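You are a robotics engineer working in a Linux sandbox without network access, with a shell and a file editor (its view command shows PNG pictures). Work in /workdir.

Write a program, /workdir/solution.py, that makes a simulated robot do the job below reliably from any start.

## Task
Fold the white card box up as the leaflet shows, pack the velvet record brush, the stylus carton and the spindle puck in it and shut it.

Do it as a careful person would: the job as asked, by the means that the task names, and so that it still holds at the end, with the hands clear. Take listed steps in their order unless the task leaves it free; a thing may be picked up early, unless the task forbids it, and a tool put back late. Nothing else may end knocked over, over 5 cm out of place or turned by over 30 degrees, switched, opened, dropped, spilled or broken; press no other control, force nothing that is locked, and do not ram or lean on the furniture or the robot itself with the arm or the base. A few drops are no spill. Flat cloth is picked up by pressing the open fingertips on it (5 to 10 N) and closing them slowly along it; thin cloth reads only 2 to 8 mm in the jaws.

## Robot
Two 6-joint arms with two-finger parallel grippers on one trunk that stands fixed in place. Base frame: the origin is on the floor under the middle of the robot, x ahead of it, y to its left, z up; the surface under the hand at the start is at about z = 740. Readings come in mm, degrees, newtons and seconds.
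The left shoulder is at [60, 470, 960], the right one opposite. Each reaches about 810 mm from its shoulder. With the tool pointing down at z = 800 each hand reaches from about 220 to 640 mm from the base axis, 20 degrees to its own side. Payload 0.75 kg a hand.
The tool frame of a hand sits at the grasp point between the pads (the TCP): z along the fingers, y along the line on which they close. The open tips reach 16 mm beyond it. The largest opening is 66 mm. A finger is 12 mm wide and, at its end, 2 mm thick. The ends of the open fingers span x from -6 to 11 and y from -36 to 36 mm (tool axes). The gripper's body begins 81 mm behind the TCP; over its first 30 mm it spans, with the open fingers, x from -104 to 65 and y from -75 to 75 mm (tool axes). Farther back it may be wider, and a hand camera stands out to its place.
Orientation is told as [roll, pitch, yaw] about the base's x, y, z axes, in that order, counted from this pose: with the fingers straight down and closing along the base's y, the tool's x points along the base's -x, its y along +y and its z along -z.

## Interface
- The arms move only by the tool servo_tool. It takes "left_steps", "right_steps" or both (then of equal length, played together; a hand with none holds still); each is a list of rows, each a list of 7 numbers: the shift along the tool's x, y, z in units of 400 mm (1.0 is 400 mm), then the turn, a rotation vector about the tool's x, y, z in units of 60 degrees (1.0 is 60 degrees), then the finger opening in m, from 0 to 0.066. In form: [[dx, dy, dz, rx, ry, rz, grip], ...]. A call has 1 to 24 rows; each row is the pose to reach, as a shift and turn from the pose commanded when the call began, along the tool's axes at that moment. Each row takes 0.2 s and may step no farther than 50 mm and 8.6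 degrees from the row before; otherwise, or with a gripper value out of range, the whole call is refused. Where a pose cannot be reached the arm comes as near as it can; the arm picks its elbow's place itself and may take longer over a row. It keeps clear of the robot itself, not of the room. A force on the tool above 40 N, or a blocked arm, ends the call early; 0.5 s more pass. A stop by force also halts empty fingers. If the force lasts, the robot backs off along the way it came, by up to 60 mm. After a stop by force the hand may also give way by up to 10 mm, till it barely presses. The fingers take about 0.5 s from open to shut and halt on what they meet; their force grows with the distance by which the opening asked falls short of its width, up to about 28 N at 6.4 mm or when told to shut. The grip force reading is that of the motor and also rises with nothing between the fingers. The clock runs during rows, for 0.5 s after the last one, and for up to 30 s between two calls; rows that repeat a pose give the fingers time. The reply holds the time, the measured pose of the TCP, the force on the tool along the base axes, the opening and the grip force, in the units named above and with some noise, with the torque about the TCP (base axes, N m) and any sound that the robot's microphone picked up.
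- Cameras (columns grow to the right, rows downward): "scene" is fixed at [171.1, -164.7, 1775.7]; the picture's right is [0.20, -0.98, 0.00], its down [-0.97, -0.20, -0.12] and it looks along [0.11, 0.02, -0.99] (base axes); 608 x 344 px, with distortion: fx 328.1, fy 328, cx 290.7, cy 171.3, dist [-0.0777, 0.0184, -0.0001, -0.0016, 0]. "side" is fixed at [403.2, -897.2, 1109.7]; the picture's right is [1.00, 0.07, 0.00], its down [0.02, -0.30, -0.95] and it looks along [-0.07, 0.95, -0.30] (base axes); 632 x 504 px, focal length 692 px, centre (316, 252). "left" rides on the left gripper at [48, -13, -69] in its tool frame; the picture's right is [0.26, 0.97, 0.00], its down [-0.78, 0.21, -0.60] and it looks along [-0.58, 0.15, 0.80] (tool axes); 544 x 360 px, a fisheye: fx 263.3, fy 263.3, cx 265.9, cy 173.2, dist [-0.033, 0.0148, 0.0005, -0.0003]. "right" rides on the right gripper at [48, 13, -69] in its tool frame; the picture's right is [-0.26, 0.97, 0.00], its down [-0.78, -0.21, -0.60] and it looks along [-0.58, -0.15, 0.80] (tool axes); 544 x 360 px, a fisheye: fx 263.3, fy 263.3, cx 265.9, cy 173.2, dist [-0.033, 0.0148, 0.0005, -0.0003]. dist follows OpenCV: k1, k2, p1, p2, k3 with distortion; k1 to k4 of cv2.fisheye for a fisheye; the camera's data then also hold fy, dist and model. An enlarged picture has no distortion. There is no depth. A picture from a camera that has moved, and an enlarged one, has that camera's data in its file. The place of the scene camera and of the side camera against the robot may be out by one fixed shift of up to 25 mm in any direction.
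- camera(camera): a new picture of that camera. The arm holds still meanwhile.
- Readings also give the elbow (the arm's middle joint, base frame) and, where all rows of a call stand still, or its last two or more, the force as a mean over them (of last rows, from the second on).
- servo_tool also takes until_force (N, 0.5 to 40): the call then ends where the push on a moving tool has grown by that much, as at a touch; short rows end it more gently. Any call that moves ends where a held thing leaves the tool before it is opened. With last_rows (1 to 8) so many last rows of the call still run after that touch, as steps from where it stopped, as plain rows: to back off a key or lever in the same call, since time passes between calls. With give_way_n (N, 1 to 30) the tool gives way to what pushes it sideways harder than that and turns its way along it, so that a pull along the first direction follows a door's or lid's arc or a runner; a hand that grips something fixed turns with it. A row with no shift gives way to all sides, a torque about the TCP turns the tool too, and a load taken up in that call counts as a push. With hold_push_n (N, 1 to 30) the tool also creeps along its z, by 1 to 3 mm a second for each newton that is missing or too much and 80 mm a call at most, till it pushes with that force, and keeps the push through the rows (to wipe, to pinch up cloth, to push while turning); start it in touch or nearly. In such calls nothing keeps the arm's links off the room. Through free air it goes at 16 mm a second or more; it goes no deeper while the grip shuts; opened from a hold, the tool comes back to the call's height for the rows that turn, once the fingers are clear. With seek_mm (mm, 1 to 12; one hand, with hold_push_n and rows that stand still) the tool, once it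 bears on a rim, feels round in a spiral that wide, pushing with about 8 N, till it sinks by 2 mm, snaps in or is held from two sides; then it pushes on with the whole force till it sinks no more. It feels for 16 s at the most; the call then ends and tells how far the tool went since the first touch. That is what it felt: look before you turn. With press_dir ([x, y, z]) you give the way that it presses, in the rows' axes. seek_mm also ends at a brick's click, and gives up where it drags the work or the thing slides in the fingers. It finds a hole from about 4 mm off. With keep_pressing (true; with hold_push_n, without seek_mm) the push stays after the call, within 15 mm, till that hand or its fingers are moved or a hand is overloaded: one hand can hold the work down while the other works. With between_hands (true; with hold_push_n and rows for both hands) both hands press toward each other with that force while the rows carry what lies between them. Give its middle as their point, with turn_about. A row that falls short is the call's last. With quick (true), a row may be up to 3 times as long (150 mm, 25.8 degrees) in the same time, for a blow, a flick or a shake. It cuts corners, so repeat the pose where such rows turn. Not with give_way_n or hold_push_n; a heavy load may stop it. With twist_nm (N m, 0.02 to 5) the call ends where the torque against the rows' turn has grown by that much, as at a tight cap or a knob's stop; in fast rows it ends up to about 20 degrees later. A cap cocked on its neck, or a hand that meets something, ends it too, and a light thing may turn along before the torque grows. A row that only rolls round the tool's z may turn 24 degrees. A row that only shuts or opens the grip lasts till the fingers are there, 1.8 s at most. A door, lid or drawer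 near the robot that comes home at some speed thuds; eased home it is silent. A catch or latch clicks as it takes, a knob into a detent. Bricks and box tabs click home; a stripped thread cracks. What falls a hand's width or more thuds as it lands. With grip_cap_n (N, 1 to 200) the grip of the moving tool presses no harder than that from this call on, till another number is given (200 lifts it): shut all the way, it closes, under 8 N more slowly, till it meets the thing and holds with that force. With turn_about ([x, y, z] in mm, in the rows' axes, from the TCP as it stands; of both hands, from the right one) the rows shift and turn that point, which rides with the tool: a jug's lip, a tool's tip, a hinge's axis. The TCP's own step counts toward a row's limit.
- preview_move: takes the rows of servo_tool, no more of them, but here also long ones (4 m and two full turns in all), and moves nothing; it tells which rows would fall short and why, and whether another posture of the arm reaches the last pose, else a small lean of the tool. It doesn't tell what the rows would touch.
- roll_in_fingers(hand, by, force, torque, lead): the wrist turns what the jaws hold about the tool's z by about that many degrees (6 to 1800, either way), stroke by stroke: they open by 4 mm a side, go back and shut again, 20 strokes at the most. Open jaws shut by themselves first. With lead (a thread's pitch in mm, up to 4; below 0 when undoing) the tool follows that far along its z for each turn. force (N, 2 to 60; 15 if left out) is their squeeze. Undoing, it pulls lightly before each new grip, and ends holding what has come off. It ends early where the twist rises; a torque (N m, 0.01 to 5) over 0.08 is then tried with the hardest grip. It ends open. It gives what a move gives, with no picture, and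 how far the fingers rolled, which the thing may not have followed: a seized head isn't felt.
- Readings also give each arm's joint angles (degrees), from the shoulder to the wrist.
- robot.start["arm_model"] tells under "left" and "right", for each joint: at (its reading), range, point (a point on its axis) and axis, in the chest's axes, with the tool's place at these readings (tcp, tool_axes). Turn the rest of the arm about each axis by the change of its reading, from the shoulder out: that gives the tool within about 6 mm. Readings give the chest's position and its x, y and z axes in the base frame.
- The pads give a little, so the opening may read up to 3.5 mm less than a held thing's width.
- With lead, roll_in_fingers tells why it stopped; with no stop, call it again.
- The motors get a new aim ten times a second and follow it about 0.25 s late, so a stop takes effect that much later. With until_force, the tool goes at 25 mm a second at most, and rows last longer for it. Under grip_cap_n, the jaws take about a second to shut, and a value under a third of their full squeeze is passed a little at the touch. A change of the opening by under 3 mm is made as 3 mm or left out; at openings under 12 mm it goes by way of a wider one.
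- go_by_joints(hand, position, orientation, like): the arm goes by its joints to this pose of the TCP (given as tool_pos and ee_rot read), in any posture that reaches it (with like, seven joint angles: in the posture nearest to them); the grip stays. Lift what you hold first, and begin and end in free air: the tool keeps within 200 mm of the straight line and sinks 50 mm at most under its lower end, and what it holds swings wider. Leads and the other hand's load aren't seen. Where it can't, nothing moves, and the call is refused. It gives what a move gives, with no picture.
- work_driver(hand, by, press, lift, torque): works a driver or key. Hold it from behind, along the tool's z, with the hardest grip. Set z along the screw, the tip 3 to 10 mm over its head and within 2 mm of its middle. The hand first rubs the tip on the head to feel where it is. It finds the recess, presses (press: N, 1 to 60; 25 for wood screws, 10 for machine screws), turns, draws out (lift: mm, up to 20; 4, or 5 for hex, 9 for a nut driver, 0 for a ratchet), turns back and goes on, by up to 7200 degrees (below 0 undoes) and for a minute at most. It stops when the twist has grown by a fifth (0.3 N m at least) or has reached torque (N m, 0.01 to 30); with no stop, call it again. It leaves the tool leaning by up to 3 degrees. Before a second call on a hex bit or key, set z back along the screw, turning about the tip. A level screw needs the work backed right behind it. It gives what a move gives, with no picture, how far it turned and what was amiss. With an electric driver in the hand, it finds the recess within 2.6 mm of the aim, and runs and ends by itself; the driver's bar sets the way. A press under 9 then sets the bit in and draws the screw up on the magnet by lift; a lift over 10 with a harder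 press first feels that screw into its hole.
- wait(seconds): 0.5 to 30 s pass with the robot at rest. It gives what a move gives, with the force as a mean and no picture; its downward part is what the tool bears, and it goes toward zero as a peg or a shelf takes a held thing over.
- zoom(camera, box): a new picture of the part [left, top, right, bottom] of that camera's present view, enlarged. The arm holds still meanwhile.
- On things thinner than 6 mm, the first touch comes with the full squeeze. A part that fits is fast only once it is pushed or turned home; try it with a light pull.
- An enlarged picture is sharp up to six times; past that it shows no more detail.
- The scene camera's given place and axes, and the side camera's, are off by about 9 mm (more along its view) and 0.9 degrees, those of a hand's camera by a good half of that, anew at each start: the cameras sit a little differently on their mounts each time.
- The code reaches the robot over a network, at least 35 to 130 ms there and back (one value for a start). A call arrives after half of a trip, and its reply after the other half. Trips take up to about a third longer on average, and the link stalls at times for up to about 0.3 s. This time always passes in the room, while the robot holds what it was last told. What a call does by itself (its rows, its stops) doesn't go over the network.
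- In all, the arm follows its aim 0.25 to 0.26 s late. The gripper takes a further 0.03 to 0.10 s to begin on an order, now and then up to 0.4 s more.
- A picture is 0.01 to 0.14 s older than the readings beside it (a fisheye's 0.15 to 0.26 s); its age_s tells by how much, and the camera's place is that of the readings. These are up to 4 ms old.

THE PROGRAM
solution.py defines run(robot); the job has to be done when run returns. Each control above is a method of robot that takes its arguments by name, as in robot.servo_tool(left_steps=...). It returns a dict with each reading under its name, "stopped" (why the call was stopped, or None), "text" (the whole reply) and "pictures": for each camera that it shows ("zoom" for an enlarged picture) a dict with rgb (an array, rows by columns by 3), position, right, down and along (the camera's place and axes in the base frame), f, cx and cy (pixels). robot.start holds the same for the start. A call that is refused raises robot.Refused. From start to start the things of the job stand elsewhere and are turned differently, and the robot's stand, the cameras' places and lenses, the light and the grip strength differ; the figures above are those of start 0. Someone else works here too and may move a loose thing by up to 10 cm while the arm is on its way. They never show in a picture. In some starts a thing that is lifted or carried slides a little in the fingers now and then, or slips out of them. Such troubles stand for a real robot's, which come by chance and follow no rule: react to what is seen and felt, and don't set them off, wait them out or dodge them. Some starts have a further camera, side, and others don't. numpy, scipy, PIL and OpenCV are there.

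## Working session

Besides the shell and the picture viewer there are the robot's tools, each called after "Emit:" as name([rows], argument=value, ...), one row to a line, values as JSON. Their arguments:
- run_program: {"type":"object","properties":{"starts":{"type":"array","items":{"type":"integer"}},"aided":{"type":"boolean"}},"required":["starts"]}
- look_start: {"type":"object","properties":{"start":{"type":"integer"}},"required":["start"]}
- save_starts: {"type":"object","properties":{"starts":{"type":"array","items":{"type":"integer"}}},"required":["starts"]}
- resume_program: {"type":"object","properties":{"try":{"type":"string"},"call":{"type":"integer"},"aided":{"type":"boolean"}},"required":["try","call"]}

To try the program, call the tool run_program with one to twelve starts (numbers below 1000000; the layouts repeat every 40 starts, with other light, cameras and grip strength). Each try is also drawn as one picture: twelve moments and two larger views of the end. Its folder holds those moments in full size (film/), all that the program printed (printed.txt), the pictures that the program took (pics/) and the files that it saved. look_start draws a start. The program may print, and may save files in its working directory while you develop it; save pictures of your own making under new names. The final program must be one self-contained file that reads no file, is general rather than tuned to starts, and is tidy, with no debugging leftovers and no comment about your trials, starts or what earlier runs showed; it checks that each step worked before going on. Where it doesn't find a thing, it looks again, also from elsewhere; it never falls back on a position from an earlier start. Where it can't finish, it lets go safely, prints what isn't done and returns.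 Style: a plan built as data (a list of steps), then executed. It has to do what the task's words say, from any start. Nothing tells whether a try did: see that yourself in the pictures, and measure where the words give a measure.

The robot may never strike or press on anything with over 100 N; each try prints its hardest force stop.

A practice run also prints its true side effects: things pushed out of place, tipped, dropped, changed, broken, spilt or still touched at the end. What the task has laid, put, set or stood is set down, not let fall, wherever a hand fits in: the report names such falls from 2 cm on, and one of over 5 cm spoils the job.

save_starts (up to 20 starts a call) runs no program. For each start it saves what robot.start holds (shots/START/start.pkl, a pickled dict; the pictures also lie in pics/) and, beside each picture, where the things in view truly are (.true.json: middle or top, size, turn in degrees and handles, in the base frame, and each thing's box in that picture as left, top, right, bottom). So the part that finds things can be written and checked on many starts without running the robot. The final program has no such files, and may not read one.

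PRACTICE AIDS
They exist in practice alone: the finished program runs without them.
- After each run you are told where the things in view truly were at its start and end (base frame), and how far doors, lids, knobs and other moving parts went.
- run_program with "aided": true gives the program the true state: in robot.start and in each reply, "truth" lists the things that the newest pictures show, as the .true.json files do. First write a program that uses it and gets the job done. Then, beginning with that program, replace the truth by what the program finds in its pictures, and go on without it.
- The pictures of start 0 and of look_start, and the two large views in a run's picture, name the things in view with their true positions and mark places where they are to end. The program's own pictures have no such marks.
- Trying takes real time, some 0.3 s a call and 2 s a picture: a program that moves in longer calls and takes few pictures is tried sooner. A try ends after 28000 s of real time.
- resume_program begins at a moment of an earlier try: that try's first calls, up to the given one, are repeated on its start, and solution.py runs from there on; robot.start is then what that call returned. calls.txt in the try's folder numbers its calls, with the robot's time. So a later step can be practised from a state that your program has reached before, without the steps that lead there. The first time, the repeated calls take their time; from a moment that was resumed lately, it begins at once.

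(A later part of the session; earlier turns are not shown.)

```bash
cd /workdir && cat src/c_box.py src/d_eye.py
```

```text
# ---------------------------------------------------------------- the box

CARD = 3.0
WALL_TOP = 56.3                                     # height of the rolled front wall


@dataclass
class Panel:
    """A panel of the flat blank: its parent, the middle of its crease, the way it points from there."""
    parent: str
    crease: tuple
    heading: float
    outline: list

    @cached_property
    def flat(self):
        """Frame of the crease on the flat blank: x across the panel, y along the crease, z to the inside."""
        return Frame(np.array([*self.crease, CARD / 2]), Rz(self.heading))

    @cached_property
    def corners(self):
        return self.flat.local([(x, y, CARD / 2) for x, y in self.outline])

    @cached_property
    def length(self):
        return self.corners[:, 0].max()


def mirrored(outline, sx=-1, sy=1):
    return [(sx * x, sy * y) for x, y in outline][::sx * sy]


def both_halves(outline):
    return outline + mirrored(outline)


SIDE = [(86.6, -79.1), (140, -79.1), (140, 79.1), (86.6, 79.1)]
EAR = [(89.8, 78.2), (137.8, 78.2), (137.8, 119), (127.7, 138.6), (89.8, 138.6)]
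TAB = [(32, -196.5), (62.5, -196.5), (65, -193.4), (29.5, -193.4)]
WING = [(82, 141.5), (92, 143.5), (101, 150), (109, 159), (118, 173.5), (127.3, 191), (127.3, 264.3), (82, 281.4)]
PANELS = {
    "floor": Panel(None, (0, 0), 0, both_halves([(86.6, -81.6), (86.6, 81.6)])),
    "right side": Panel("floor", (86.6, 0), 0, SIDE),
    "left side": Panel("floor", (-86.6, 0), 180, mirrored(SIDE)),
    "right back ear": Panel("right side", (113.8, 78.2), 90, EAR),
    "left back ear": Panel("left side", (-113.8, 78.2), 90, mirrored(EAR)),
    "right front ear": Panel("right side", (113.8, -78.2), -90, mirrored(EAR, 1, -1)),
    "left front ear": Panel("left side", (-113.8, -78.2), -90, mirrored(EAR, -1, -1)),
    "front wall": Panel("floor", (0, -81.6), -90, both_halves([(88, -134.8), (88, -81.6)])),
    "wall top": Panel("front wall", (0, -134.8), -90, both_halves([(84.2, -141.4), (84.2, -134.8)])),
    "inner wall": Panel("wall top", (0, -141.4), -90, both_halves([(81.2, -193.4), (84, -141.4)])),
    "right tab": Panel("inner wall", (47, -193.4), -90, TAB),
    "left tab": Panel("inner wall", (-47, -193.4), -90, mirrored(TAB)),
    "back wall": Panel("floor", (0, 81.6), 90, both_halves([(87, 81.6), (87, 134.6)])),
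    "lid": Panel("back wall", (0, 134.6), 90, both_halves([(82.3, 134.6), (82.3, 288.8)])),
    "right wing": Panel("lid", (82, 228), 0, WING),
    "left wing": Panel("lid", (-82, 228), 180, mirrored(WING)),
    "flap": Panel("lid", (0, 288.8), 90, both_halves([(77.3, 288.8), (65.8, 333.4)])),
}
CREASES = [name for name, panel in PANELS.items() if panel.parent and not name.endswith("tab")]


def carried_by(*names):
    """These panels and all that hang on them."""
    found = []
    for name, panel in PANELS.items():
        if name in names or panel.parent in found:
            found.append(name)
    return found


class Solid:
    """A panel as a convex slab with white faces and dark cut edges, and points along its rims."""

    def __init__(self, name):
        panel = PANELS[name]
        creases = [other.flat for other in PANELS.values() if other.parent == name] + [panel.flat] * bool(panel.parent)
        normals, limits, white, rims = [Z, -Z], [CARD / 2] * 2, [True] * 2, []
        for a, b in zip(panel.corners, np.roll(panel.corners, -1, 0)):
            along, length = unit(b - a), np.linalg.norm(b - a)
            folded = any(abs(crease.local(panel.flat((a + b) / 2))[0]) < 1.2 for crease in creases)
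            normals.append(np.cross(along, Z))
            limits.append(normals[-1] @ a)
            white.append(folded)
            for s in np.linspace(3, length - 3, int(length / 6) * (length > 8)):
                rims += [[*(a + along * s + Z * z), *along, 0.9 if folded else 0.4] for z in (CARD / 2, -CARD / 2)]
        self.normals, self.limits, self.white, self.rims = map(np.array, (normals, limits, white, rims))

    def strike(self, origin, rays, up, shut):
        """How far each ray goes before it meets the slab, and whether it meets bright card there.

        Faces that overhang lie in the shade, and so does the inside of a box that is nearly shut.
        """
        slope = rays @ self.normals.T
        far = (self.limits - self.normals @ origin) / np.where(slope == 0, 1e-12, slope)
        entry = np.where(slope < 0, far, -np.inf)
        meets = (entry.max(1) < np.where(slope >= 0, far, np.inf).min(1)) & (entry.max(1) > 0)
        bright = self.white & (self.normals @ up > -0.1)
        bright[0] &= not shut
        return np.where(meets, entry.max(1), np.inf), bright[entry.argmax(1)]


SOLIDS = {name: Solid(name) for name in PANELS}


class Box:
    """The box at a place (x, y, yaw) with its creases folded by the given angles."""

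    def __init__(self, place=(0, 0, 0), angle=()):
        self.place = np.array(place, float)
        self.angle = {**dict.fromkeys(PANELS, 0.0), **dict(angle)}
        self.frame = on_table(*place)
        self.panels = {}

    @property
    def gape(self):
        """How far the lid stands open."""
        return 180 - self.angle["back wall"] - self.angle["lid"]

    def folded(self, angle):
        return Box(self.place, {**self.angle, **angle})

    def moved(self, place):
        return Box(place, self.angle)

    def crease(self, name):
        """Frame of a panel's crease, with x where the panel would lie if it were not folded."""
        panel = PANELS[name]
        if not panel.parent:
            return self.frame.child(panel.flat.origin, panel.flat.axes)
        parent = PANELS[panel.parent].flat
        return self.panel(panel.parent).child(parent.local(panel.flat.origin), parent.axes.T @ panel.flat.axes)

    def panel(self, name):
        if name not in self.panels:
            self.panels[name] = self.crease(name).child(np.zeros(3), Ry(-self.angle[name]))
        return self.panels[name]

    def corners(self):
        return np.vstack([self.panel(name)(panel.corners) for name, panel in PANELS.items()])

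    def rims(self):
        return np.vstack([self.panel(name)(solid.rims[::2, :3]) for name, solid in SOLIDS.items()])

    def strike(self, origin, rays):
        """How far each ray goes before it meets the box, and whether it meets white card there."""
        nearest, white = np.full(len(rays), np.inf), np.zeros(len(rays), bool)
        for name, solid in SOLIDS.items():
            panel = self.panel(name)
            far, pale = solid.strike(panel.local(origin), rays @ panel.axes, panel.axes[2], self.gape < 38)
            white = np.where(far < nearest, pale, white)
            nearest = np.minimum(far, nearest)
        return nearest, white


# ---------------------------------------------------------------- pictures

def sample(image, pixels, outside=np.nan):
    """Values of an image at an array of pixel positions."""
    flat = np.asarray(pixels, np.float32).reshape(-1, 2)
    rows = np.resize(flat, (len(flat) // 1024 + 1, 1024, 2))
    values = cv2.remap(image, rows, None, cv2.INTER_LINEAR, borderValue=(outside,) * 4)
    return values.reshape(-1, *image.shape[2:])[:len(flat)].reshape(*pixels.shape[:-1], *image.shape[2:])


def blurred(image, sigma):
    return cv2.GaussianBlur(image, (0, 0), sigma)


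def disc(size):
    return cv2.getStructuringElement(cv2.MORPH_ELLIPSE, (size, size))


class View:
    """A picture with its camera; q are the joint readings of the arm that carries the camera, if one does."""

    def __init__(self, camera, picture, q=None):
        self.camera, self.lens, self.q = camera, picture, q
        axes = np.array([picture[key] for key in ("right", "down", "along")], float).T
        self.told = Frame(np.array(picture["position"], float), Rotation.from_matrix(axes).as_matrix())
        self.frame = self.told
        self.rgb = picture["rgb"].astype(np.float32)
        pale = blurred(np.maximum(1.5 * self.rgb[..., 2] - 0.5 * self.rgb[..., 0], 0), 0.6)
        white = np.percentile(pale, 98)
        self.pale = pale / white
        dark = (blurred(self.rgb.max(2), 1) < (0.27 + 0.17 * self.near_fingers()) * white).astype(np.uint8)
        self.hidden = cv2.dilate(cv2.morphologyEx(dark, cv2.MORPH_OPEN, disc(9)), disc(7)).astype(np.float32)
        self.slopes = {}

    def near_fingers(self):
        """The part of the picture in which the open fingers of the camera's own hand may lie."""
        mask = np.zeros(self.rgb.shape[:2], np.uint8)
        for side in (1, -1) * (self.q is not None):
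            finger = [TIP + [x, side * (WIDE / 2 + y), -back] for back in range(0, 80, 4)
                      for x in np.linspace(-5 - 0.58 * back, 5 + 0.31 * back, 5) for y in (0, 0.2 * back, 1.3 + 0.45 * back)]
            pixels = self.pixels(forward(self.camera, self.q)(finger))
            cv2.fillConvexPoly(mask, cv2.convexHull(pixels[pixels[:, 0] > -999].astype(np.int32)), 1)
        return cv2.dilate(mask, disc(45))

    def pixels(self, points):
        """Where points of the base frame lie in the picture."""
        lens, local = self.lens, self.frame.local(points)
        across, depth = local[..., :2], local[..., 2:]
        radius = np.linalg.norm(across, axis=-1, keepdims=True) + 1e-9
        off_axis = np.arctan2(radius, depth)
        if lens.get("model") == "fisheye":
            flat = across / radius * off_axis * np.polyval([*lens["dist"][::-1], 1], off_axis ** 2)
        else:
            flat = across / np.maximum(depth, 1)
            if lens.get("model"):
                k1, k2, p1, p2, k3 = lens["dist"]
                r2 = (flat ** 2).sum(-1, keepdims=True)
                flat = flat * (np.polyval([k3, k2, k1, 1], r2) + 2 * flat @ [[p2], [p1]]) + r2 * [p2, p1]
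        pixels = flat * [lens["f"], lens.get("fy", lens["f"])] + [lens["cx"], lens["cy"]]
        return np.where(off_axis < 1.15, pixels, -1e3)

    def shows(self, pixels):
        """Whether the picture shows anything but the black gripper at these pixels."""
        return sample(self.hidden, pixels, 1.0) < 0.1

    def sees(self, points):
        """Whether points are hidden neither by the gripper nor by the robot's plate."""
        rise = self.frame.origin - points
        passes = [points[..., 0] + rise[..., 0] * np.clip((z - points[..., 2]) / rise[..., 2], 0, 1)
                  for z in (PLATE_BOTTOM, PLATE_TOP)]
        return self.shows(self.pixels(points)) & (np.minimum(*passes) > PLATE_FRONT + 6)

    def past_fingers(self, points):
        """Whether the lines of sight to all these points pass the open fingers of the camera's own hand."""
        if self.q is None:
            return True
        tool, rays = forward(self.camera, self.q), unit(points - self.frame.origin) @ self.frame.axes @ self.told.axes.T
        sight = self.told.origin + np.vstack([rays * far for far in range(45, 110, 6)])
        return Aim(tool(TIP), tool.axes, WIDE).gap(sight) > 0

    def agreement(self, pixels, normals, sigma):
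        """How well the picture darkens along the normals at these pixels, from -1 to 1."""
        if sigma not in self.slopes:
            smooth = blurred(np.sqrt(self.pale), sigma)
            slope = -np.dstack(np.gradient(smooth)[::-1]) * sigma
            slope /= np.linalg.norm(slope, axis=2, keepdims=True) + 0.04
            self.slopes[sigma] = (slope * (blurred(self.hidden, sigma / 2) < 0.3)[..., None]).astype(np.float32)
        along = (sample(self.slopes[sigma], pixels, 0.0) * normals).sum(-1)
        return along * abs(along)

    def nearest_edges(self, pixels, normals, window):
        """How far along each normal the nearest clear step from white to dark lies, and whether one does."""
        steps = np.arange(-window - 2, window + 2.1, 0.5)
        line = pixels[:, None] + normals[:, None] * steps[:, None]
        aside = normals[:, None, ::-1] * [1.7, -1.7]
        profile = sum(sample(self.pale, line + aside * k) for k in (-1, 0, 1)) / 3
        drop = np.nan_to_num(profile[:, :-4] - profile[:, 4:])
        steps, rows = steps[2:-2], np.arange(len(pixels))
        best = (drop * np.exp(-0.4 * (steps / window) ** 2))[:, 1:-1].argmax(1) + 1
        for _ in range(2):
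            best = np.clip(best + np.argmax([drop[rows, best + k] for k in (-1, 0, 1)], 0) - 1, 1, len(steps) - 2)
        before, peak, after = (drop[rows, best + k] for k in (-1, 0, 1))
        offset = steps[best] + 0.25 * np.clip((before - after) / np.minimum(before - 2 * peak + after, -1e-4), -1, 1)
        found = (peak >= np.maximum(before, after)) & (peak > 0.03 + 0.12 * np.nan_to_num(profile[rows, best]))
        return offset, found & self.shows(pixels + normals * offset[:, None])


class Rims:
    """Points on the rims of some panels that a view should show as steps from white to dark."""

    def __init__(self, view, box, names=PANELS):
        panel = np.concatenate([[name] * len(SOLIDS[name].rims) for name in names])
        points = np.vstack([box.panel(name)(SOLIDS[name].rims[:, :3]) for name in names])
        along = np.vstack([SOLIDS[name].rims[:, 3:6] @ box.panel(name).axes.T for name in names])
        doubt = np.concatenate([SOLIDS[name].rims[:, 6] for name in names])
        eye = view.frame.origin
        rays, far = unit(points - eye), np.linalg.norm(points - eye, axis=1)
        aside = unit(np.cross(rays, along))
        keep = np.flatnonzero(view.sees(points) & (abs((rays * along).sum(1)) < 0.95))
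        fan = rays[keep] + aside[keep] * np.array([0, -2.2, -0.9, 0.9, 2.2])[:, None, None] / view.lens["f"]
        meets, white = (a.reshape(5, -1) for a in box.strike(eye, fan.reshape(-1, 3)))
        way = 1.0 * (white[1] & white[2] & ~white[3]) - (white[4] & white[3] & ~white[2])
        clear = (way != 0) & (meets[0] > far[keep] - 2)
        keep, way = keep[clear], way[clear]
        self.panel, self.points, self.doubt = panel[keep], points[keep], doubt[keep]
        self.pixels = view.pixels(self.points)
        normals = unit(view.pixels(self.points + along[keep]) - self.pixels)[:, ::-1] * [1, -1]
        darker = view.pixels(self.points + aside[keep] * way[:, None]) - self.pixels
        self.normals = normals * np.sign((normals * darker).sum(1, keepdims=True))


def screws(axes, points):
    """Motions, as (shift of the origin, turn), of turns by one degree about axes through points."""
    axes = np.radians(np.atleast_2d(axes))
    return np.c_[np.cross(points, axes), axes]


def slides(axes):
    return np.c_[axes, np.zeros_like(axes)]


class Tracker:
    """One Kalman filter for the errors of the joints and cameras, the place of the box and its folds."""

    SLOT = {"left": np.arange(12), "right": np.arange(12, 24), "scene": np.arange(24, 30),
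            "place": np.arange(30, 33), **{name: np.array([33 + i]) for i, name in enumerate(CREASES)}}
    JITTER = np.array([0.4, 0.4, 0.4, 0.12, 0.12, 0.12])    # what the calibration leaves in each picture

    def __init__(self):
        arm = [1.2, 1.2, 1.5, 2.2, 2.2, 2.2, 3, 3, 3, 0.45, 0.45, 0.45]
        self.state = np.zeros(33 + len(CREASES))
        self.doubt = np.diag(np.r_[arm, arm, [16] * 3, [0.8] * 3, 300, 300, 90, [0.2] * len(CREASES)] ** 2)

    @property
    def box(self):
        return Box(self.state[self.SLOT["place"]], {name: self.state[self.SLOT[name][0]] for name in CREASES})

    def offsets(self, hand):
        return self.state[self.SLOT[hand][:6]]

    def spread(self, name):
        return np.sqrt(self.doubt.diagonal()[self.SLOT[name]])

    def expect(self, name, value, spread):
        """Forget what was known of the place or of a crease, and expect this instead."""
        slot = self.SLOT[name]
        self.state[slot] = value
        self.doubt[slot, :] = self.doubt[:, slot] = 0
        self.doubt[slot, slot] = np.square(spread)

    def loosen(self, name, spread):
        self.doubt[self.SLOT[name], self.SLOT[name]] += np.square(spread)

    def touch(self, hand, q, offset, height):
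        """Learn from a point of the tool that bears on a surface of known height."""
        position, axes, pivots, pivot_axes = chain(hand, q + self.offsets(hand))
        point, slope = position + axes @ offset, np.zeros(len(self.state))
        slope[self.SLOT[hand][:6]] = np.radians(np.cross(pivot_axes, point - pivots))[:, 2]
        gain = self.doubt @ slope / (slope @ self.doubt @ slope + 0.7 ** 2)
        self.state += gain * (height - point[2])
        self.doubt -= np.outer(gain, slope @ self.doubt)

    def aim_view(self, view, jitter=0.0):
        """Give the view its corrected camera. Returns how each of its errors would move that camera."""
        errors = self.state[self.SLOT[view.camera]]
        camera, axes, joints = view.told, np.eye(3), np.zeros((0, 6))
        if view.camera in HANDS:
            read = forward(view.camera, view.q)
            position, axes, pivots, pivot_axes = chain(view.camera, view.q + errors[:6])
            camera = Frame(position, axes).child(read.local(camera.origin), read.axes.T @ camera.axes)
            joints = screws(pivot_axes, pivots)
        mount = errors[-6:] + jitter
        view.frame = Frame(camera.origin + axes @ mount[:3], turn(axes @ mount[3:]) @ camera.axes)
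        return np.vstack([joints, slides(axes.T), screws(axes.T, view.frame.origin)])

    def hunt(self, views, reach, swing, step, names=PANELS):
        """Look for the box within a reach and a swing of its place, and expect it where it fits best."""
        box = self.box
        shifts = np.arange(-(reach // step), reach // step + 1) * step
        shifts = np.array(list(product(shifts, shifts, [0])), float)
        yaws = np.arange(-(swing // (step / 3)), swing // (step / 3) + 1) * step / 3
        score = np.zeros((len(yaws), len(shifts)))
        for view in views:
            self.aim_view(view)
            for i, yaw in enumerate(yaws):
                rims = Rims(view, box.moved(box.place + [0, 0, yaw]), names)
                if len(rims.points):
                    scale = view.lens["f"] / np.median(np.linalg.norm(rims.points - view.frame.origin, axis=1))
                    few = slice(None, None, 2)
                    score[i] += view.agreement(view.pixels(rims.points[few] + shifts[:, None]), rims.normals[few],
                                               round(max(0.55 * step * scale, 1.2), 1)).sum(1)
        i, j = np.unravel_index(score.argmax(), score.shape)
        self.expect("place", box.place + [*shifts[j, :2], yaws[i]], [step + 2, step + 2, step / 3 + 1])

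    def scan(self, views, ranges):
        """Try the angles of some creases together over their ranges, and expect those that fit best."""
        box, names = self.box, carried_by(*ranges)
        for view in views:
            self.aim_view(view)

        def folds(angles):
            """The two creases round the narrow wall top cannot be told apart, and are tried as one."""
            folds = dict(zip(ranges, angles))
            return {**folds, "inner wall": folds["wall top"]} if "wall top" in folds else folds

        def score(angles, names, cell=1):
            """How much edge the panels explain; the rims within one cell of a picture count as one."""
            total = 0.0
            for view in views:
                rims = Rims(view, box.folded(folds(angles)), names)
                _, cells, counts = np.unique((rims.pixels // cell) @ [1, 4096], return_inverse=True, return_counts=True)
                total += ((view.agreement(rims.pixels, rims.normals, 1.5) - 0.12) / counts[cells]).sum()
            return total

        step = 2.0 if len(ranges) == 1 else 3.0
        grid = product(*(np.arange(low, high + 1, step / (1 + (name == "wall top"))) for name, (low, high) in ranges.items()))
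        rivals = []
        for angles in sorted(grid, key=lambda angles: -score(angles, names)):
            if len(rivals) < 5 and all(abs(np.subtract(angles, rival)).max() > 14 for rival in rivals):
                rivals.append(angles)
        rivals.append([np.clip(box.angle[name], *limits) for name, limits in ranges.items()])
        for name, angle in folds(max(rivals, key=lambda angles: score(angles, PANELS, 8))).items():
            self.expect(name, angle, 4.0)

    def fit(self, views, windows=(7, 4, 3, 3)):
        """Fit the model to the edges in the views. Returns the rim points in view and which of them fit."""
        n, count = len(self.state), len(views)
        prior = np.r_[self.state, np.zeros(6 * count)]
        known = block_diag(np.linalg.inv(self.doubt), np.diag(np.tile(self.JITTER ** -2, count)))
        state = prior.copy()
        for window in windows:
            box, parts = self.box, []
            for k, view in enumerate(views):
                own = n + 6 * k + np.arange(6)
                motions = self.aim_view(view, state[own])
                rims = Rims(view, box)
                offset, found = view.nearest_edges(rims.pixels, rims.normals, window)
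                pull = np.stack([((view.pixels(rims.points + axis) - rims.pixels) * rims.normals).sum(1)
                                 for axis in np.eye(3)], 1)
                wrench = np.c_[pull, np.cross(rims.points, pull)]
                slope = np.zeros((len(offset), len(state)))
                slope[:, self.SLOT[view.camera]] = -wrench @ motions.T
                slope[:, own] = -wrench @ motions[-6:].T
                slope[:, self.SLOT["place"]] = wrench @ np.vstack([slides([X, Y]), screws(Z, box.frame.origin)]).T
                for name in CREASES:
                    crease, moves = box.crease(name), np.isin(rims.panel, carried_by(name))
                    slope[:, self.SLOT[name]] = wrench @ screws(-crease.axes[:, 1], crease.origin).T * moves[:, None]
                noise = np.hypot(0.4, rims.doubt * np.linalg.norm(pull, axis=1))
                parts.append((slope, offset, noise, found, rims.panel))
            slope, offset, noise, found, panel = map(np.concatenate, zip(*parts))
            change, scale = np.zeros(len(state)), np.maximum(1.5 * noise, window / 3.5)
            for k in range(5):
                misfit = offset - slope @ change
                weight = found / (1 + (misfit / scale / (1 if k else 3)) ** 2) ** 2 / (1.6 * scale) ** 2
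                total = known + slope.T @ (slope * weight[:, None])
                change = np.linalg.solve(total, slope.T @ (weight * offset) - known @ (state - prior))
            state += change
            self.state = state[:n].copy()
        self.doubt = np.linalg.inv(total)[:n, :n]
        return panel, found & (abs(misfit) < 2.5 * noise)
```

```bash
cd /workdir && cat src/e_room.py src/f_job.py
```

```text
# ---------------------------------------------------------------- the table and the things on it

class Chart:
    """A view redrawn from above for one level: rows run along x, columns along y."""

    def __init__(self, view, low, high, level, cell):
        self.low, self.cell = np.array(low, float), cell
        x, y = np.mgrid[low[0]:high[0]:cell, low[1]:high[1]:cell]
        self.points = np.dstack([x, y, np.full_like(x, TABLE + level, float)])
        pixels = view.pixels(self.points)
        self.rgb = sample(view.rgb, pixels, 0.0)
        self.pale = sample(view.pale, pixels, 0.0)
        self.seen = np.isfinite(sample(view.pale, pixels))

    def disc(self, size):
        return disc(int(size / self.cell) | 1)

    def value(self, image, points, outside):
        return sample(image, ((points[..., :2] - self.low) / self.cell)[..., ::-1], outside)


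def gold_lettering(chart):
    red, green, blue = cv2.split(chart.rgb)
    ground = cv2.morphologyEx(chart.rgb, cv2.MORPH_OPEN, chart.disc(15))
    return (green > ground[..., 1] + 28) & (ground[..., 0] > 1.2 * ground[..., 2]) & (green > 1.08 * blue)


def green_card(chart):
    red, green, blue = cv2.split(chart.rgb)
    return (green > 1.1 * red + 4) & (green > 1.1 * blue + 4)


def red_plastic(chart):
    red, green, blue = cv2.split(chart.rgb)
    return (red - 2 * green + blue > 0.28 * red + 10) & (red > 1.25 * blue)


@dataclass(eq=False)
class Item:
    """A thing to be packed. It is known by a coloured mark of some length and width at some height."""
    name: str
    size: tuple
    mark: callable
    mark_size: tuple
    squeeze: float
    berth: tuple                    # its place (x, y, yaw) in the box
    place: np.ndarray = None        # its place on the table
    level: float = 0.0              # of what it stands on

    @property
    def round(self):
        return self.size[0] == self.size[1]

    @property
    def top(self):
        return np.r_[self.place[:2], TABLE + self.level + self.size[2]]

    def outline(self, place=None, room=(0, 0)):
        """Points round its foot, with some room added along and across it."""
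        half = np.array(self.size[:2]) / 2 + room
        ring = unit(np.c_[cosd(np.arange(0, 360, 15)), sind(np.arange(0, 360, 15))])
        ring = ring if self.round and max(room) <= 0 else ring / abs(ring).max(1, keepdims=True)
        return on_table(*(self.place if place is None else place))(np.c_[ring * half, np.zeros(len(ring))])

    def gap(self, another, place=None):
        """How far it lies, or would lie at some place, from another item."""
        points = on_table(*another.place).local(self.outline(place))[:, :2]
        return (abs(points) - np.array(another.size[:2]) / 2).max(1).min()

    def find(self, view, room, middle, reach, lift=0.0):
        """Its place (x, y, yaw) as the view shows it on the table within a reach of some middle, or None."""
        length, width, height = self.mark_size
        chart = Chart(view, np.subtract(middle[:2], reach), np.add(middle[:2], reach), height + lift, 1.0)
        chart.rgb = blurred(chart.rgb, 0.8)
        mask = self.mark(chart) & (room.edge_gap(chart.points) > -15) & (room.leaflet_gap(chart.points) > 0)
        mask = cv2.morphologyEx(mask.astype(np.uint8), cv2.MORPH_CLOSE, chart.disc(7))
        best, least = None, 1.0
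        for contour in cv2.findContours(mask, cv2.RETR_EXTERNAL, cv2.CHAIN_APPROX_NONE)[0]:
            spot, sides, angle = cv2.minAreaRect(contour[..., ::-1])
            misfit = np.hypot((max(sides) - length) / 17, (min(sides) - width) / 15)
            filled = cv2.contourArea(cv2.convexHull(contour)) / (sides[0] * sides[1] + 1)
            place = np.r_[chart.low + spot, 0 if self.round else wrap(angle + 90 * (sides[1] > sides[0]), 180)]
            whole = abs(contour - reach).max() < reach - 8 and view.past_fingers(self.outline(place, (-4, -4)) + Z * (height + lift))
            if misfit < least and filled > 0.6 and whole:
                best, least = place, misfit
        return best


def make_items():
    return [Item("velvet record brush", (90, 30, 20), gold_lettering, (62, 8, 20), 10, (0, 20, 0)),
            Item("stylus carton", (52, 38, 18), green_card, (54, 40, 9), 6, (-30, -36, 90)),
            Item("spindle puck", (38, 38, 17), red_plastic, (40, 39, 9), 10, (30, -36, 90))]


class Room:
    """The table's near and right edges and the leaflet that stands on it, as a view from above shows them."""

    LEAFLET_LEAN = 0.5              # how far the leaflet falls back for each mm of height

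    def __init__(self, view, box):
        chart = self.chart = Chart(view, (150, -600), (900, 650), 0, 3.0)
        x, y = chart.points[:, 0, 0], chart.points[0, :, 1]
        rays = unit(chart.points - view.frame.origin).reshape(-1, 3)
        blank = np.isfinite(box.strike(view.frame.origin, rays)[0]).reshape(chart.seen.shape)
        free = cv2.erode((chart.seen & ~blank).astype(np.uint8), chart.disc(22)) > 0
        tone = blurred(np.log(chart.rgb + 10), 1.0)

        def edge(axis, along, start, band):
            """The first long straight line across the table from a start on down an axis."""
            change = np.ma.array(abs(np.gradient(tone, axis=axis)).max(2), mask=~(free & band))
            lines = np.ma.median(change, axis=1 - axis).filled(0) > 0.022
            return along[lines & (along < start)].max(initial=along[0])

        self.right = edge(1, y, min(box.place[1] - 250, -150), (abs(x - 470) < 130)[:, None])
        self.near = edge(0, x, 400, ((y > self.right + 20) & (y < 400))[None, :])
        table = np.median(chart.pale[(abs(x - 470) < 130)[:, None] & (y > self.right) & (y < 0) & free])
        paper = (chart.pale > (table + 0.75) / 2) & free & (x > 440)[:, None] & (y > self.right + 30)
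        paper = cv2.morphologyEx(paper.astype(np.uint8), cv2.MORPH_CLOSE, chart.disc(15))
        paper = cv2.morphologyEx(paper, cv2.MORPH_OPEN, chart.disc(45))
        for contour in cv2.findContours(paper, cv2.RETR_EXTERNAL, cv2.CHAIN_APPROX_SIMPLE)[0]:
            ahead = contour[:, 0, 1] < contour[:, 0, 1].min() + 170 / chart.cell
            cv2.fillConvexPoly(paper, cv2.convexHull(contour[ahead]), 1)
        paper = np.maximum.accumulate(paper, axis=0)
        outside, inside = (cv2.distanceTransform(mask, cv2.DIST_L2, 5) for mask in (1 - paper, paper))
        self.gap = np.minimum(outside - inside, 300) * chart.cell

    def leaflet_gap(self, points):
        """How far points lie from the leaflet."""
        return self.chart.value(self.gap, points - (points[..., 2:] - TABLE) * self.LEAFLET_LEAN * X, 300.0)

    def edge_gap(self, points):
        """How far points lie inside the table's edges."""
        return np.minimum(points[..., 0] - self.near, points[..., 1] - self.right)



# ---------------------------------------------------------------- looking and moving about

HOME = {"left": Aim(np.array([330.0, 430, 990]), DOWN, WIDE), "right": Aim(np.array([330.0, -430, 990]), DOWN, WIDE)}
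CAMERA = {"left": Frame(np.array([48.0, -13, -69]), unit([-0.52, 0.13, 0.85])),
          "right": Frame(np.array([48.0, 13, -69]), unit([-0.52, -0.13, 0.85]))}
# searches for the box, as passes of (reach, swing, step)
IN_PLACE, NEAR_BY = [(0, 0, 1)], [(18, 6, 3)]
FAR_OFF, ANYWHERE = [(120, 24, 8), (12, 5, 3)], [(260, 180, 12), (16, 6, 4)]


def other(hand):
    return HANDS[hand == "left"]


def fingertip(point, axes, span=0.0):
    """The fingers with their lowest corner at a point."""
    return Aim(point, axes, span, corner=float(np.clip(-axes[2, 0] * 30, -1, 1)))


def leaning(hand, point, lean):
    """A turn that leans a tool at this point back toward its shoulder."""
    return turn(np.cross(unit((point - SHOULDER[hand]) * [1, 1, 0]), Z) * lean)


def gaze(hand, target, axes, distance):
    """The aim from which the hand's camera has the target between its open fingers."""
    return Aim(target - axes @ (CAMERA[hand].origin + CAMERA[hand].axes * distance - TIP), axes, WIDE)


def lookout(hand, box):
    """Where a hand that has nothing else to do watches the box from."""
    frame = on_table(*np.clip(box.place, (330, -30, 0), (410, 110, 0)))
    if hand == "right":
        return Aim(frame(0, -270, 150), Rz(90) @ DOWN, WIDE)
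    return Aim(frame(0, 310, 245), Rz(-90) @ DOWN, WIDE)


def apart(place, another):
    """By how much two places differ, at about a hand's breadth from their middle."""
    return np.linalg.norm((np.asarray(place) - another) * [1, 1, 1.5])


class Job:
    """The robot with all that it has found out."""

    def __init__(self, robot):
        self.robot = robot
        self.arms = Arms(robot)
        self.tracker = Tracker()
        self.items = make_items()
        self.room = None
        self.calibrated = set()
        self.locked = set()             # creases that the front wall holds fast
        self.bends = Counter()          # how often each crease has been bent as far as the fingers take it

    @property
    def box(self):
        return self.tracker.box

    def enough(self, crease, angle):
        """The angle at which a crease counts as folded: a little less once further bending has not helped."""
        return angle - 2 * np.clip(self.bends[crease] - 1, 0, 2)

    def trust(self, tracker):
        self.tracker = tracker
        for hand in HANDS:
            self.arms[hand].offsets = tracker.offsets(hand)

    def shoot(self, camera):
        picture = self.robot.camera(camera=camera)["pictures"][camera]
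        view = View(camera, picture, self.arms[camera].q if camera in HANDS else None)
        self.tracker.aim_view(view)
        return view

    def match(self, views, ranges, searches, windows=(7, 4, 3, 3)):
        """Fit the box to the views, after ever wider searches for its place. Returns whether it fits.

        Each of the ranges names creases that have moved, with the least and the most that their angles may be.
        """
        moved = carried_by(*(name for group in ranges for name in group))
        for search in searches:
            trial = deepcopy(self.tracker)
            for name in CREASES:
                trial.loosen(name, 1.5 * (abs(self.box.angle[name]) > 4 and name not in self.locked))
            for reach, swing, step in search:
                trial.hunt(views, reach, swing, step, [name for name in PANELS if name not in moved])
            for group in ranges:
                trial.scan(views, group)
            panel, fits = trial.fit(views, windows)
            if fits.sum() >= 45 and fits.mean() > 0.7 and all((fits[panel == name] - 0.45).sum() > -4 for name in moved):
                self.trust(trial)
                return True
        return False

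    def look(self, *hands, ranges=(), held=False):
        """Find the box, and the angles of some creases within their ranges, with the hands' cameras."""
        views = [self.shoot(hand) for hand in hands]
        if not self.match(views, ranges, [IN_PLACE] * held + [NEAR_BY, FAR_OFF]):
            raise Trouble("the box is not seen where it should be")
        return views

    def watch(self, *hands):
        for hand in hands:
            self.travel(hand, lookout(hand, self.box))

    def look_again(self, ranges=()):
        """Find the box from the lookouts, if need be after a search of the whole table."""
        self.watch(*HANDS)
        with suppress(Trouble):
            return self.look(*HANDS, ranges=ranges)
        self.go_home()
        self.match([self.shoot("scene")], ranges, [FAR_OFF, ANYWHERE])
        self.watch(*HANDS)
        return self.look(*HANDS, ranges=ranges)

    def obstacles(self, but=None):
        """Points on the box and on the things that lie about."""
        tops = [item.outline() + Z * (item.level + item.size[2])
                for item in self.items if item is not but and item.place is not None]
        return np.vstack([self.box.rims(), *tops])

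    def leeway(self, hand, hull, wrist):
        """How far a hand stays within its reach, off the robot and off the leaflet; also for many poses at once."""
        out = wrist - SHOULDER[hand]
        reach = np.minimum(REACH - np.linalg.norm(out, axis=-1), 3 * (MOST_LEAN - arm_lean(out)))
        plate = np.maximum(hull[..., 0] - PLATE_FRONT, hull[..., 2] - PLATE_TOP) - 25
        pillar = np.linalg.norm((hull - SHOULDER[hand])[..., :2], axis=-1) - 150
        return np.minimum(reach, np.min([plate, pillar, self.room.leaflet_gap(hull) - 8], axis=0).min(-1))

    def possible(self, hand, aim, spare=0.0):
        if self.leeway(hand, aim.hull, aim.wrist) < spare or aim.hull[2:, 2].min() < TABLE + 20:
            return False
        q = self.arms[hand].solve(aim)
        return q is not None and q[4] > 12

    def travel(self, hand, aim):
        """Go up, across and down to an aim in free air, no higher than what stands in the way asks for."""
        arm = self.arms[hand]
        if arm.adrift and arm.tool(TIP)[2] > TABLE + 75:
            self.arms.anchor(hand)
        start = arm.aim.seen_as(aim)
        if np.linalg.norm(start.point - aim.point) + np.linalg.norm(turn_of(start.axes.T @ aim.axes)) < 1:
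            return
        obstacles = self.obstacles() if self.room else np.zeros((0, 3))

        def clear(q):
            tool = forward(hand, q + arm.offsets)
            pose = Aim(tool(TIP), tool.axes, aim.span)
            return (pose.hull[:, 2].min() > TABLE + 30 and pose.gap(obstacles) > 10
                    and (not self.room or self.leeway(hand, pose.hull, pose.wrist) > -8))

        for height in TABLE + np.array([40, 80, 120, 160, 210, 260]):
            up, over = arm.lifted(arm.aim, height), arm.lifted(aim, height)
            across = arm.sweep(up, over)
            if all(clear(q) for q, _ in across):
                down = arm.line([aim], 25, 6, over) if np.linalg.norm(over.point - aim.point) > 1 else []
                return self.arms.fly(hand, arm.line([up], 25, 6) + across + down)
        raise Trouble(f"the {hand} hand finds no way to {aim.point.round()}")

    def go_home(self):
        for hand in HANDS:
            self.travel(hand, HOME[hand])

    def hover(self, hand, aim, height=95.0):
        """Go high over an aim, and open the fingers so that the camera sees past them."""
        self.travel(hand, self.arms[hand].lifted(Aim(aim.tool(TIP), aim.axes, WIDE), TABLE + height))

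    def approach(self, hand, aim, *watchers, height=95.0):
        """Go over an aim, and make sure that the box has stayed where it was."""
        before, start = self.box.place, self.arms[hand].tool.origin
        self.hover(hand, aim, height)
        if np.linalg.norm(self.arms[hand].tool.origin - start) > 45:
            self.look(hand, *watchers)
        if apart(before, self.box.place) > 15:
            raise Trouble("the box has been moved")

    def press(self, hand, aim, force, flat=True):
        """Come straight down on the aim and press there; flat: on card that lies on the table."""
        arms, arm = self.arms, self.arms[hand]
        self.travel(hand, aim.moved(6 * Z))
        arms.settle(hand)
        arms.move(hand, aim, aim.moved(0, push=-force * Z), step=3)
        if abs(arm.now(aim).point[2] - aim.point[2]) > 5:
            raise Trouble(f"the {hand} hand has not come down on what it should press")
        if flat:
            self.tracker.touch(hand, arm.q, aim.offset, aim.point[2])
            self.trust(self.tracker)
        arm.adopt()

    def let_go(self, *hands, shifts=(25 * Z,)):
        """Ease the push of the hands and take them away."""
        eased = {hand: self.arms[hand].aim.moved(0, push=np.zeros(3)) for hand in hands}
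        self.arms.move_both({hand: [aim, *map(aim.moved, shifts)] for hand, aim in eased.items()}, 15)
        for hand in hands:
            self.arms[hand].bias[:] = 0

    def withdraw(self, hand):
        """Whatever a hand was at: open fingers let go and rise, shut ones are drawn back first."""
        arm = self.arms[hand]
        arm.bias[:] = 0
        now = arm.now()
        if now.point[2] < TABLE + 140:
            if now.span < 3:
                aims = [arm.lifted(now.moved(-30 * now.axes[:, 2]), 0)]
            else:
                lower = now.seen_as(replace(now, finger=-np.clip(10 * now.axes[2, 1], -1, 1)))
                aims = [replace(lower, span=min(now.span + 12, WIDE))] * 3
            with suppress(Trouble):
                self.arms.move(hand, *aims, arm.lifted(aims[-1], TABLE + 100), step=12, grip_cap_n=200)

    def recover(self):
        for hand in sorted(HANDS, key=lambda hand: -self.arms[hand].aim.push[2]):
            self.withdraw(hand)


# ---------------------------------------------------------------- steps, and the first of them

class Step:
    """A step of the plan. It is tried until done() holds, with the box where the hands can take up its poses()."""

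    title = ""
    station = None      # where the box lies best for it
    ranges = ()         # the creases that it moves, with the angles at which a try that breaks off may leave them

    def poses(self, box):
        """The poses, as (hand, aim), that the step takes up round a box."""
        return []

    def done(self, job):
        raise NotImplementedError

    def do(self, job):
        raise NotImplementedError


class Survey(Step):
    title = "find the blank, the table's edges and the leaflet"

    def done(self, job):
        return job.room is not None

    def do(self, job):
        job.go_home()
        view = job.shoot("scene")
        job.tracker.expect("place", (380, 110, 0), (300, 300, 90))
        if not job.match([view], (), [ANYWHERE], (12, 7, 4, 3, 3)):
            raise Trouble("the blank is not seen")
        job.tracker.expect("scene", 0, [16] * 3 + [0.8] * 3)
        job.tracker.loosen("place", (22, 22, 1.5))
        job.tracker.aim_view(view)
        job.room = Room(view, job.box)


@dataclass
class Calibrate(Step):
    """Learn the errors of an arm's joints and of its camera from varied views of the flat blank."""
    hand: str

    @property
    def title(self):
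        return f"calibrate the {self.hand} hand"

    def done(self, job):
        return self.hand in job.calibrated

    def options(self, job):
        hand, side, leans = self.hand, 1 if self.hand == "left" else -1, (-30, 0, 30)
        for y, yaw, rx, ry, far in product(30 + side * np.array([0, 130, 260]), range(-135, 136, 45), leans, leans, (250, 330, 430)):
            aim = gaze(hand, job.box.frame(0, y, 0), turn([rx, ry, 0]) @ Rz(yaw) @ DOWN, far)
            steep = (aim.axes @ CAMERA[hand].axes)[2] < -0.6
            free = (aim.hull.min(0) > [PLATE_FRONT + 40, -np.inf, TABLE + 85]).all() and aim.point[1] * side > -150
            if steep and free and job.possible(hand, aim, 20):
                yield job.arms[hand].solve(aim) * [2, 2, 2, 1, 1, 0.4], far, aim

    def do(self, job):
        hand, options, tried, good = self.hand, list(self.options(job)), [], 0

        def worth(option):
            posture, far, aim = option
            if not tried:
                return -abs(far - 330) - 400 * (1 + aim.axes[2, 2]) - 0.3 * np.linalg.norm(aim.point - HOME[hand].point)
            return min(np.linalg.norm(posture - old) for old in tried) - 0.2 * far

        job.go_home()
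        while good < 6 and len(tried) < min(10, len(options)):
            posture, _, aim = max(options, key=worth)
            tried.append(posture)
            with suppress(Trouble):
                job.travel(hand, aim)
                windows = (36, 24, 15, 9, 5, 3, 3) if good < 3 else (12, 7, 4, 3, 3)
                good += job.match([job.shoot(hand)], (), [[], [(120, 18, 8)]], windows)
        job.go_home()
        if good < 3:
            raise Trouble(f"the {hand} hand's camera does not make out the blank")
        job.calibrated.add(hand)
```

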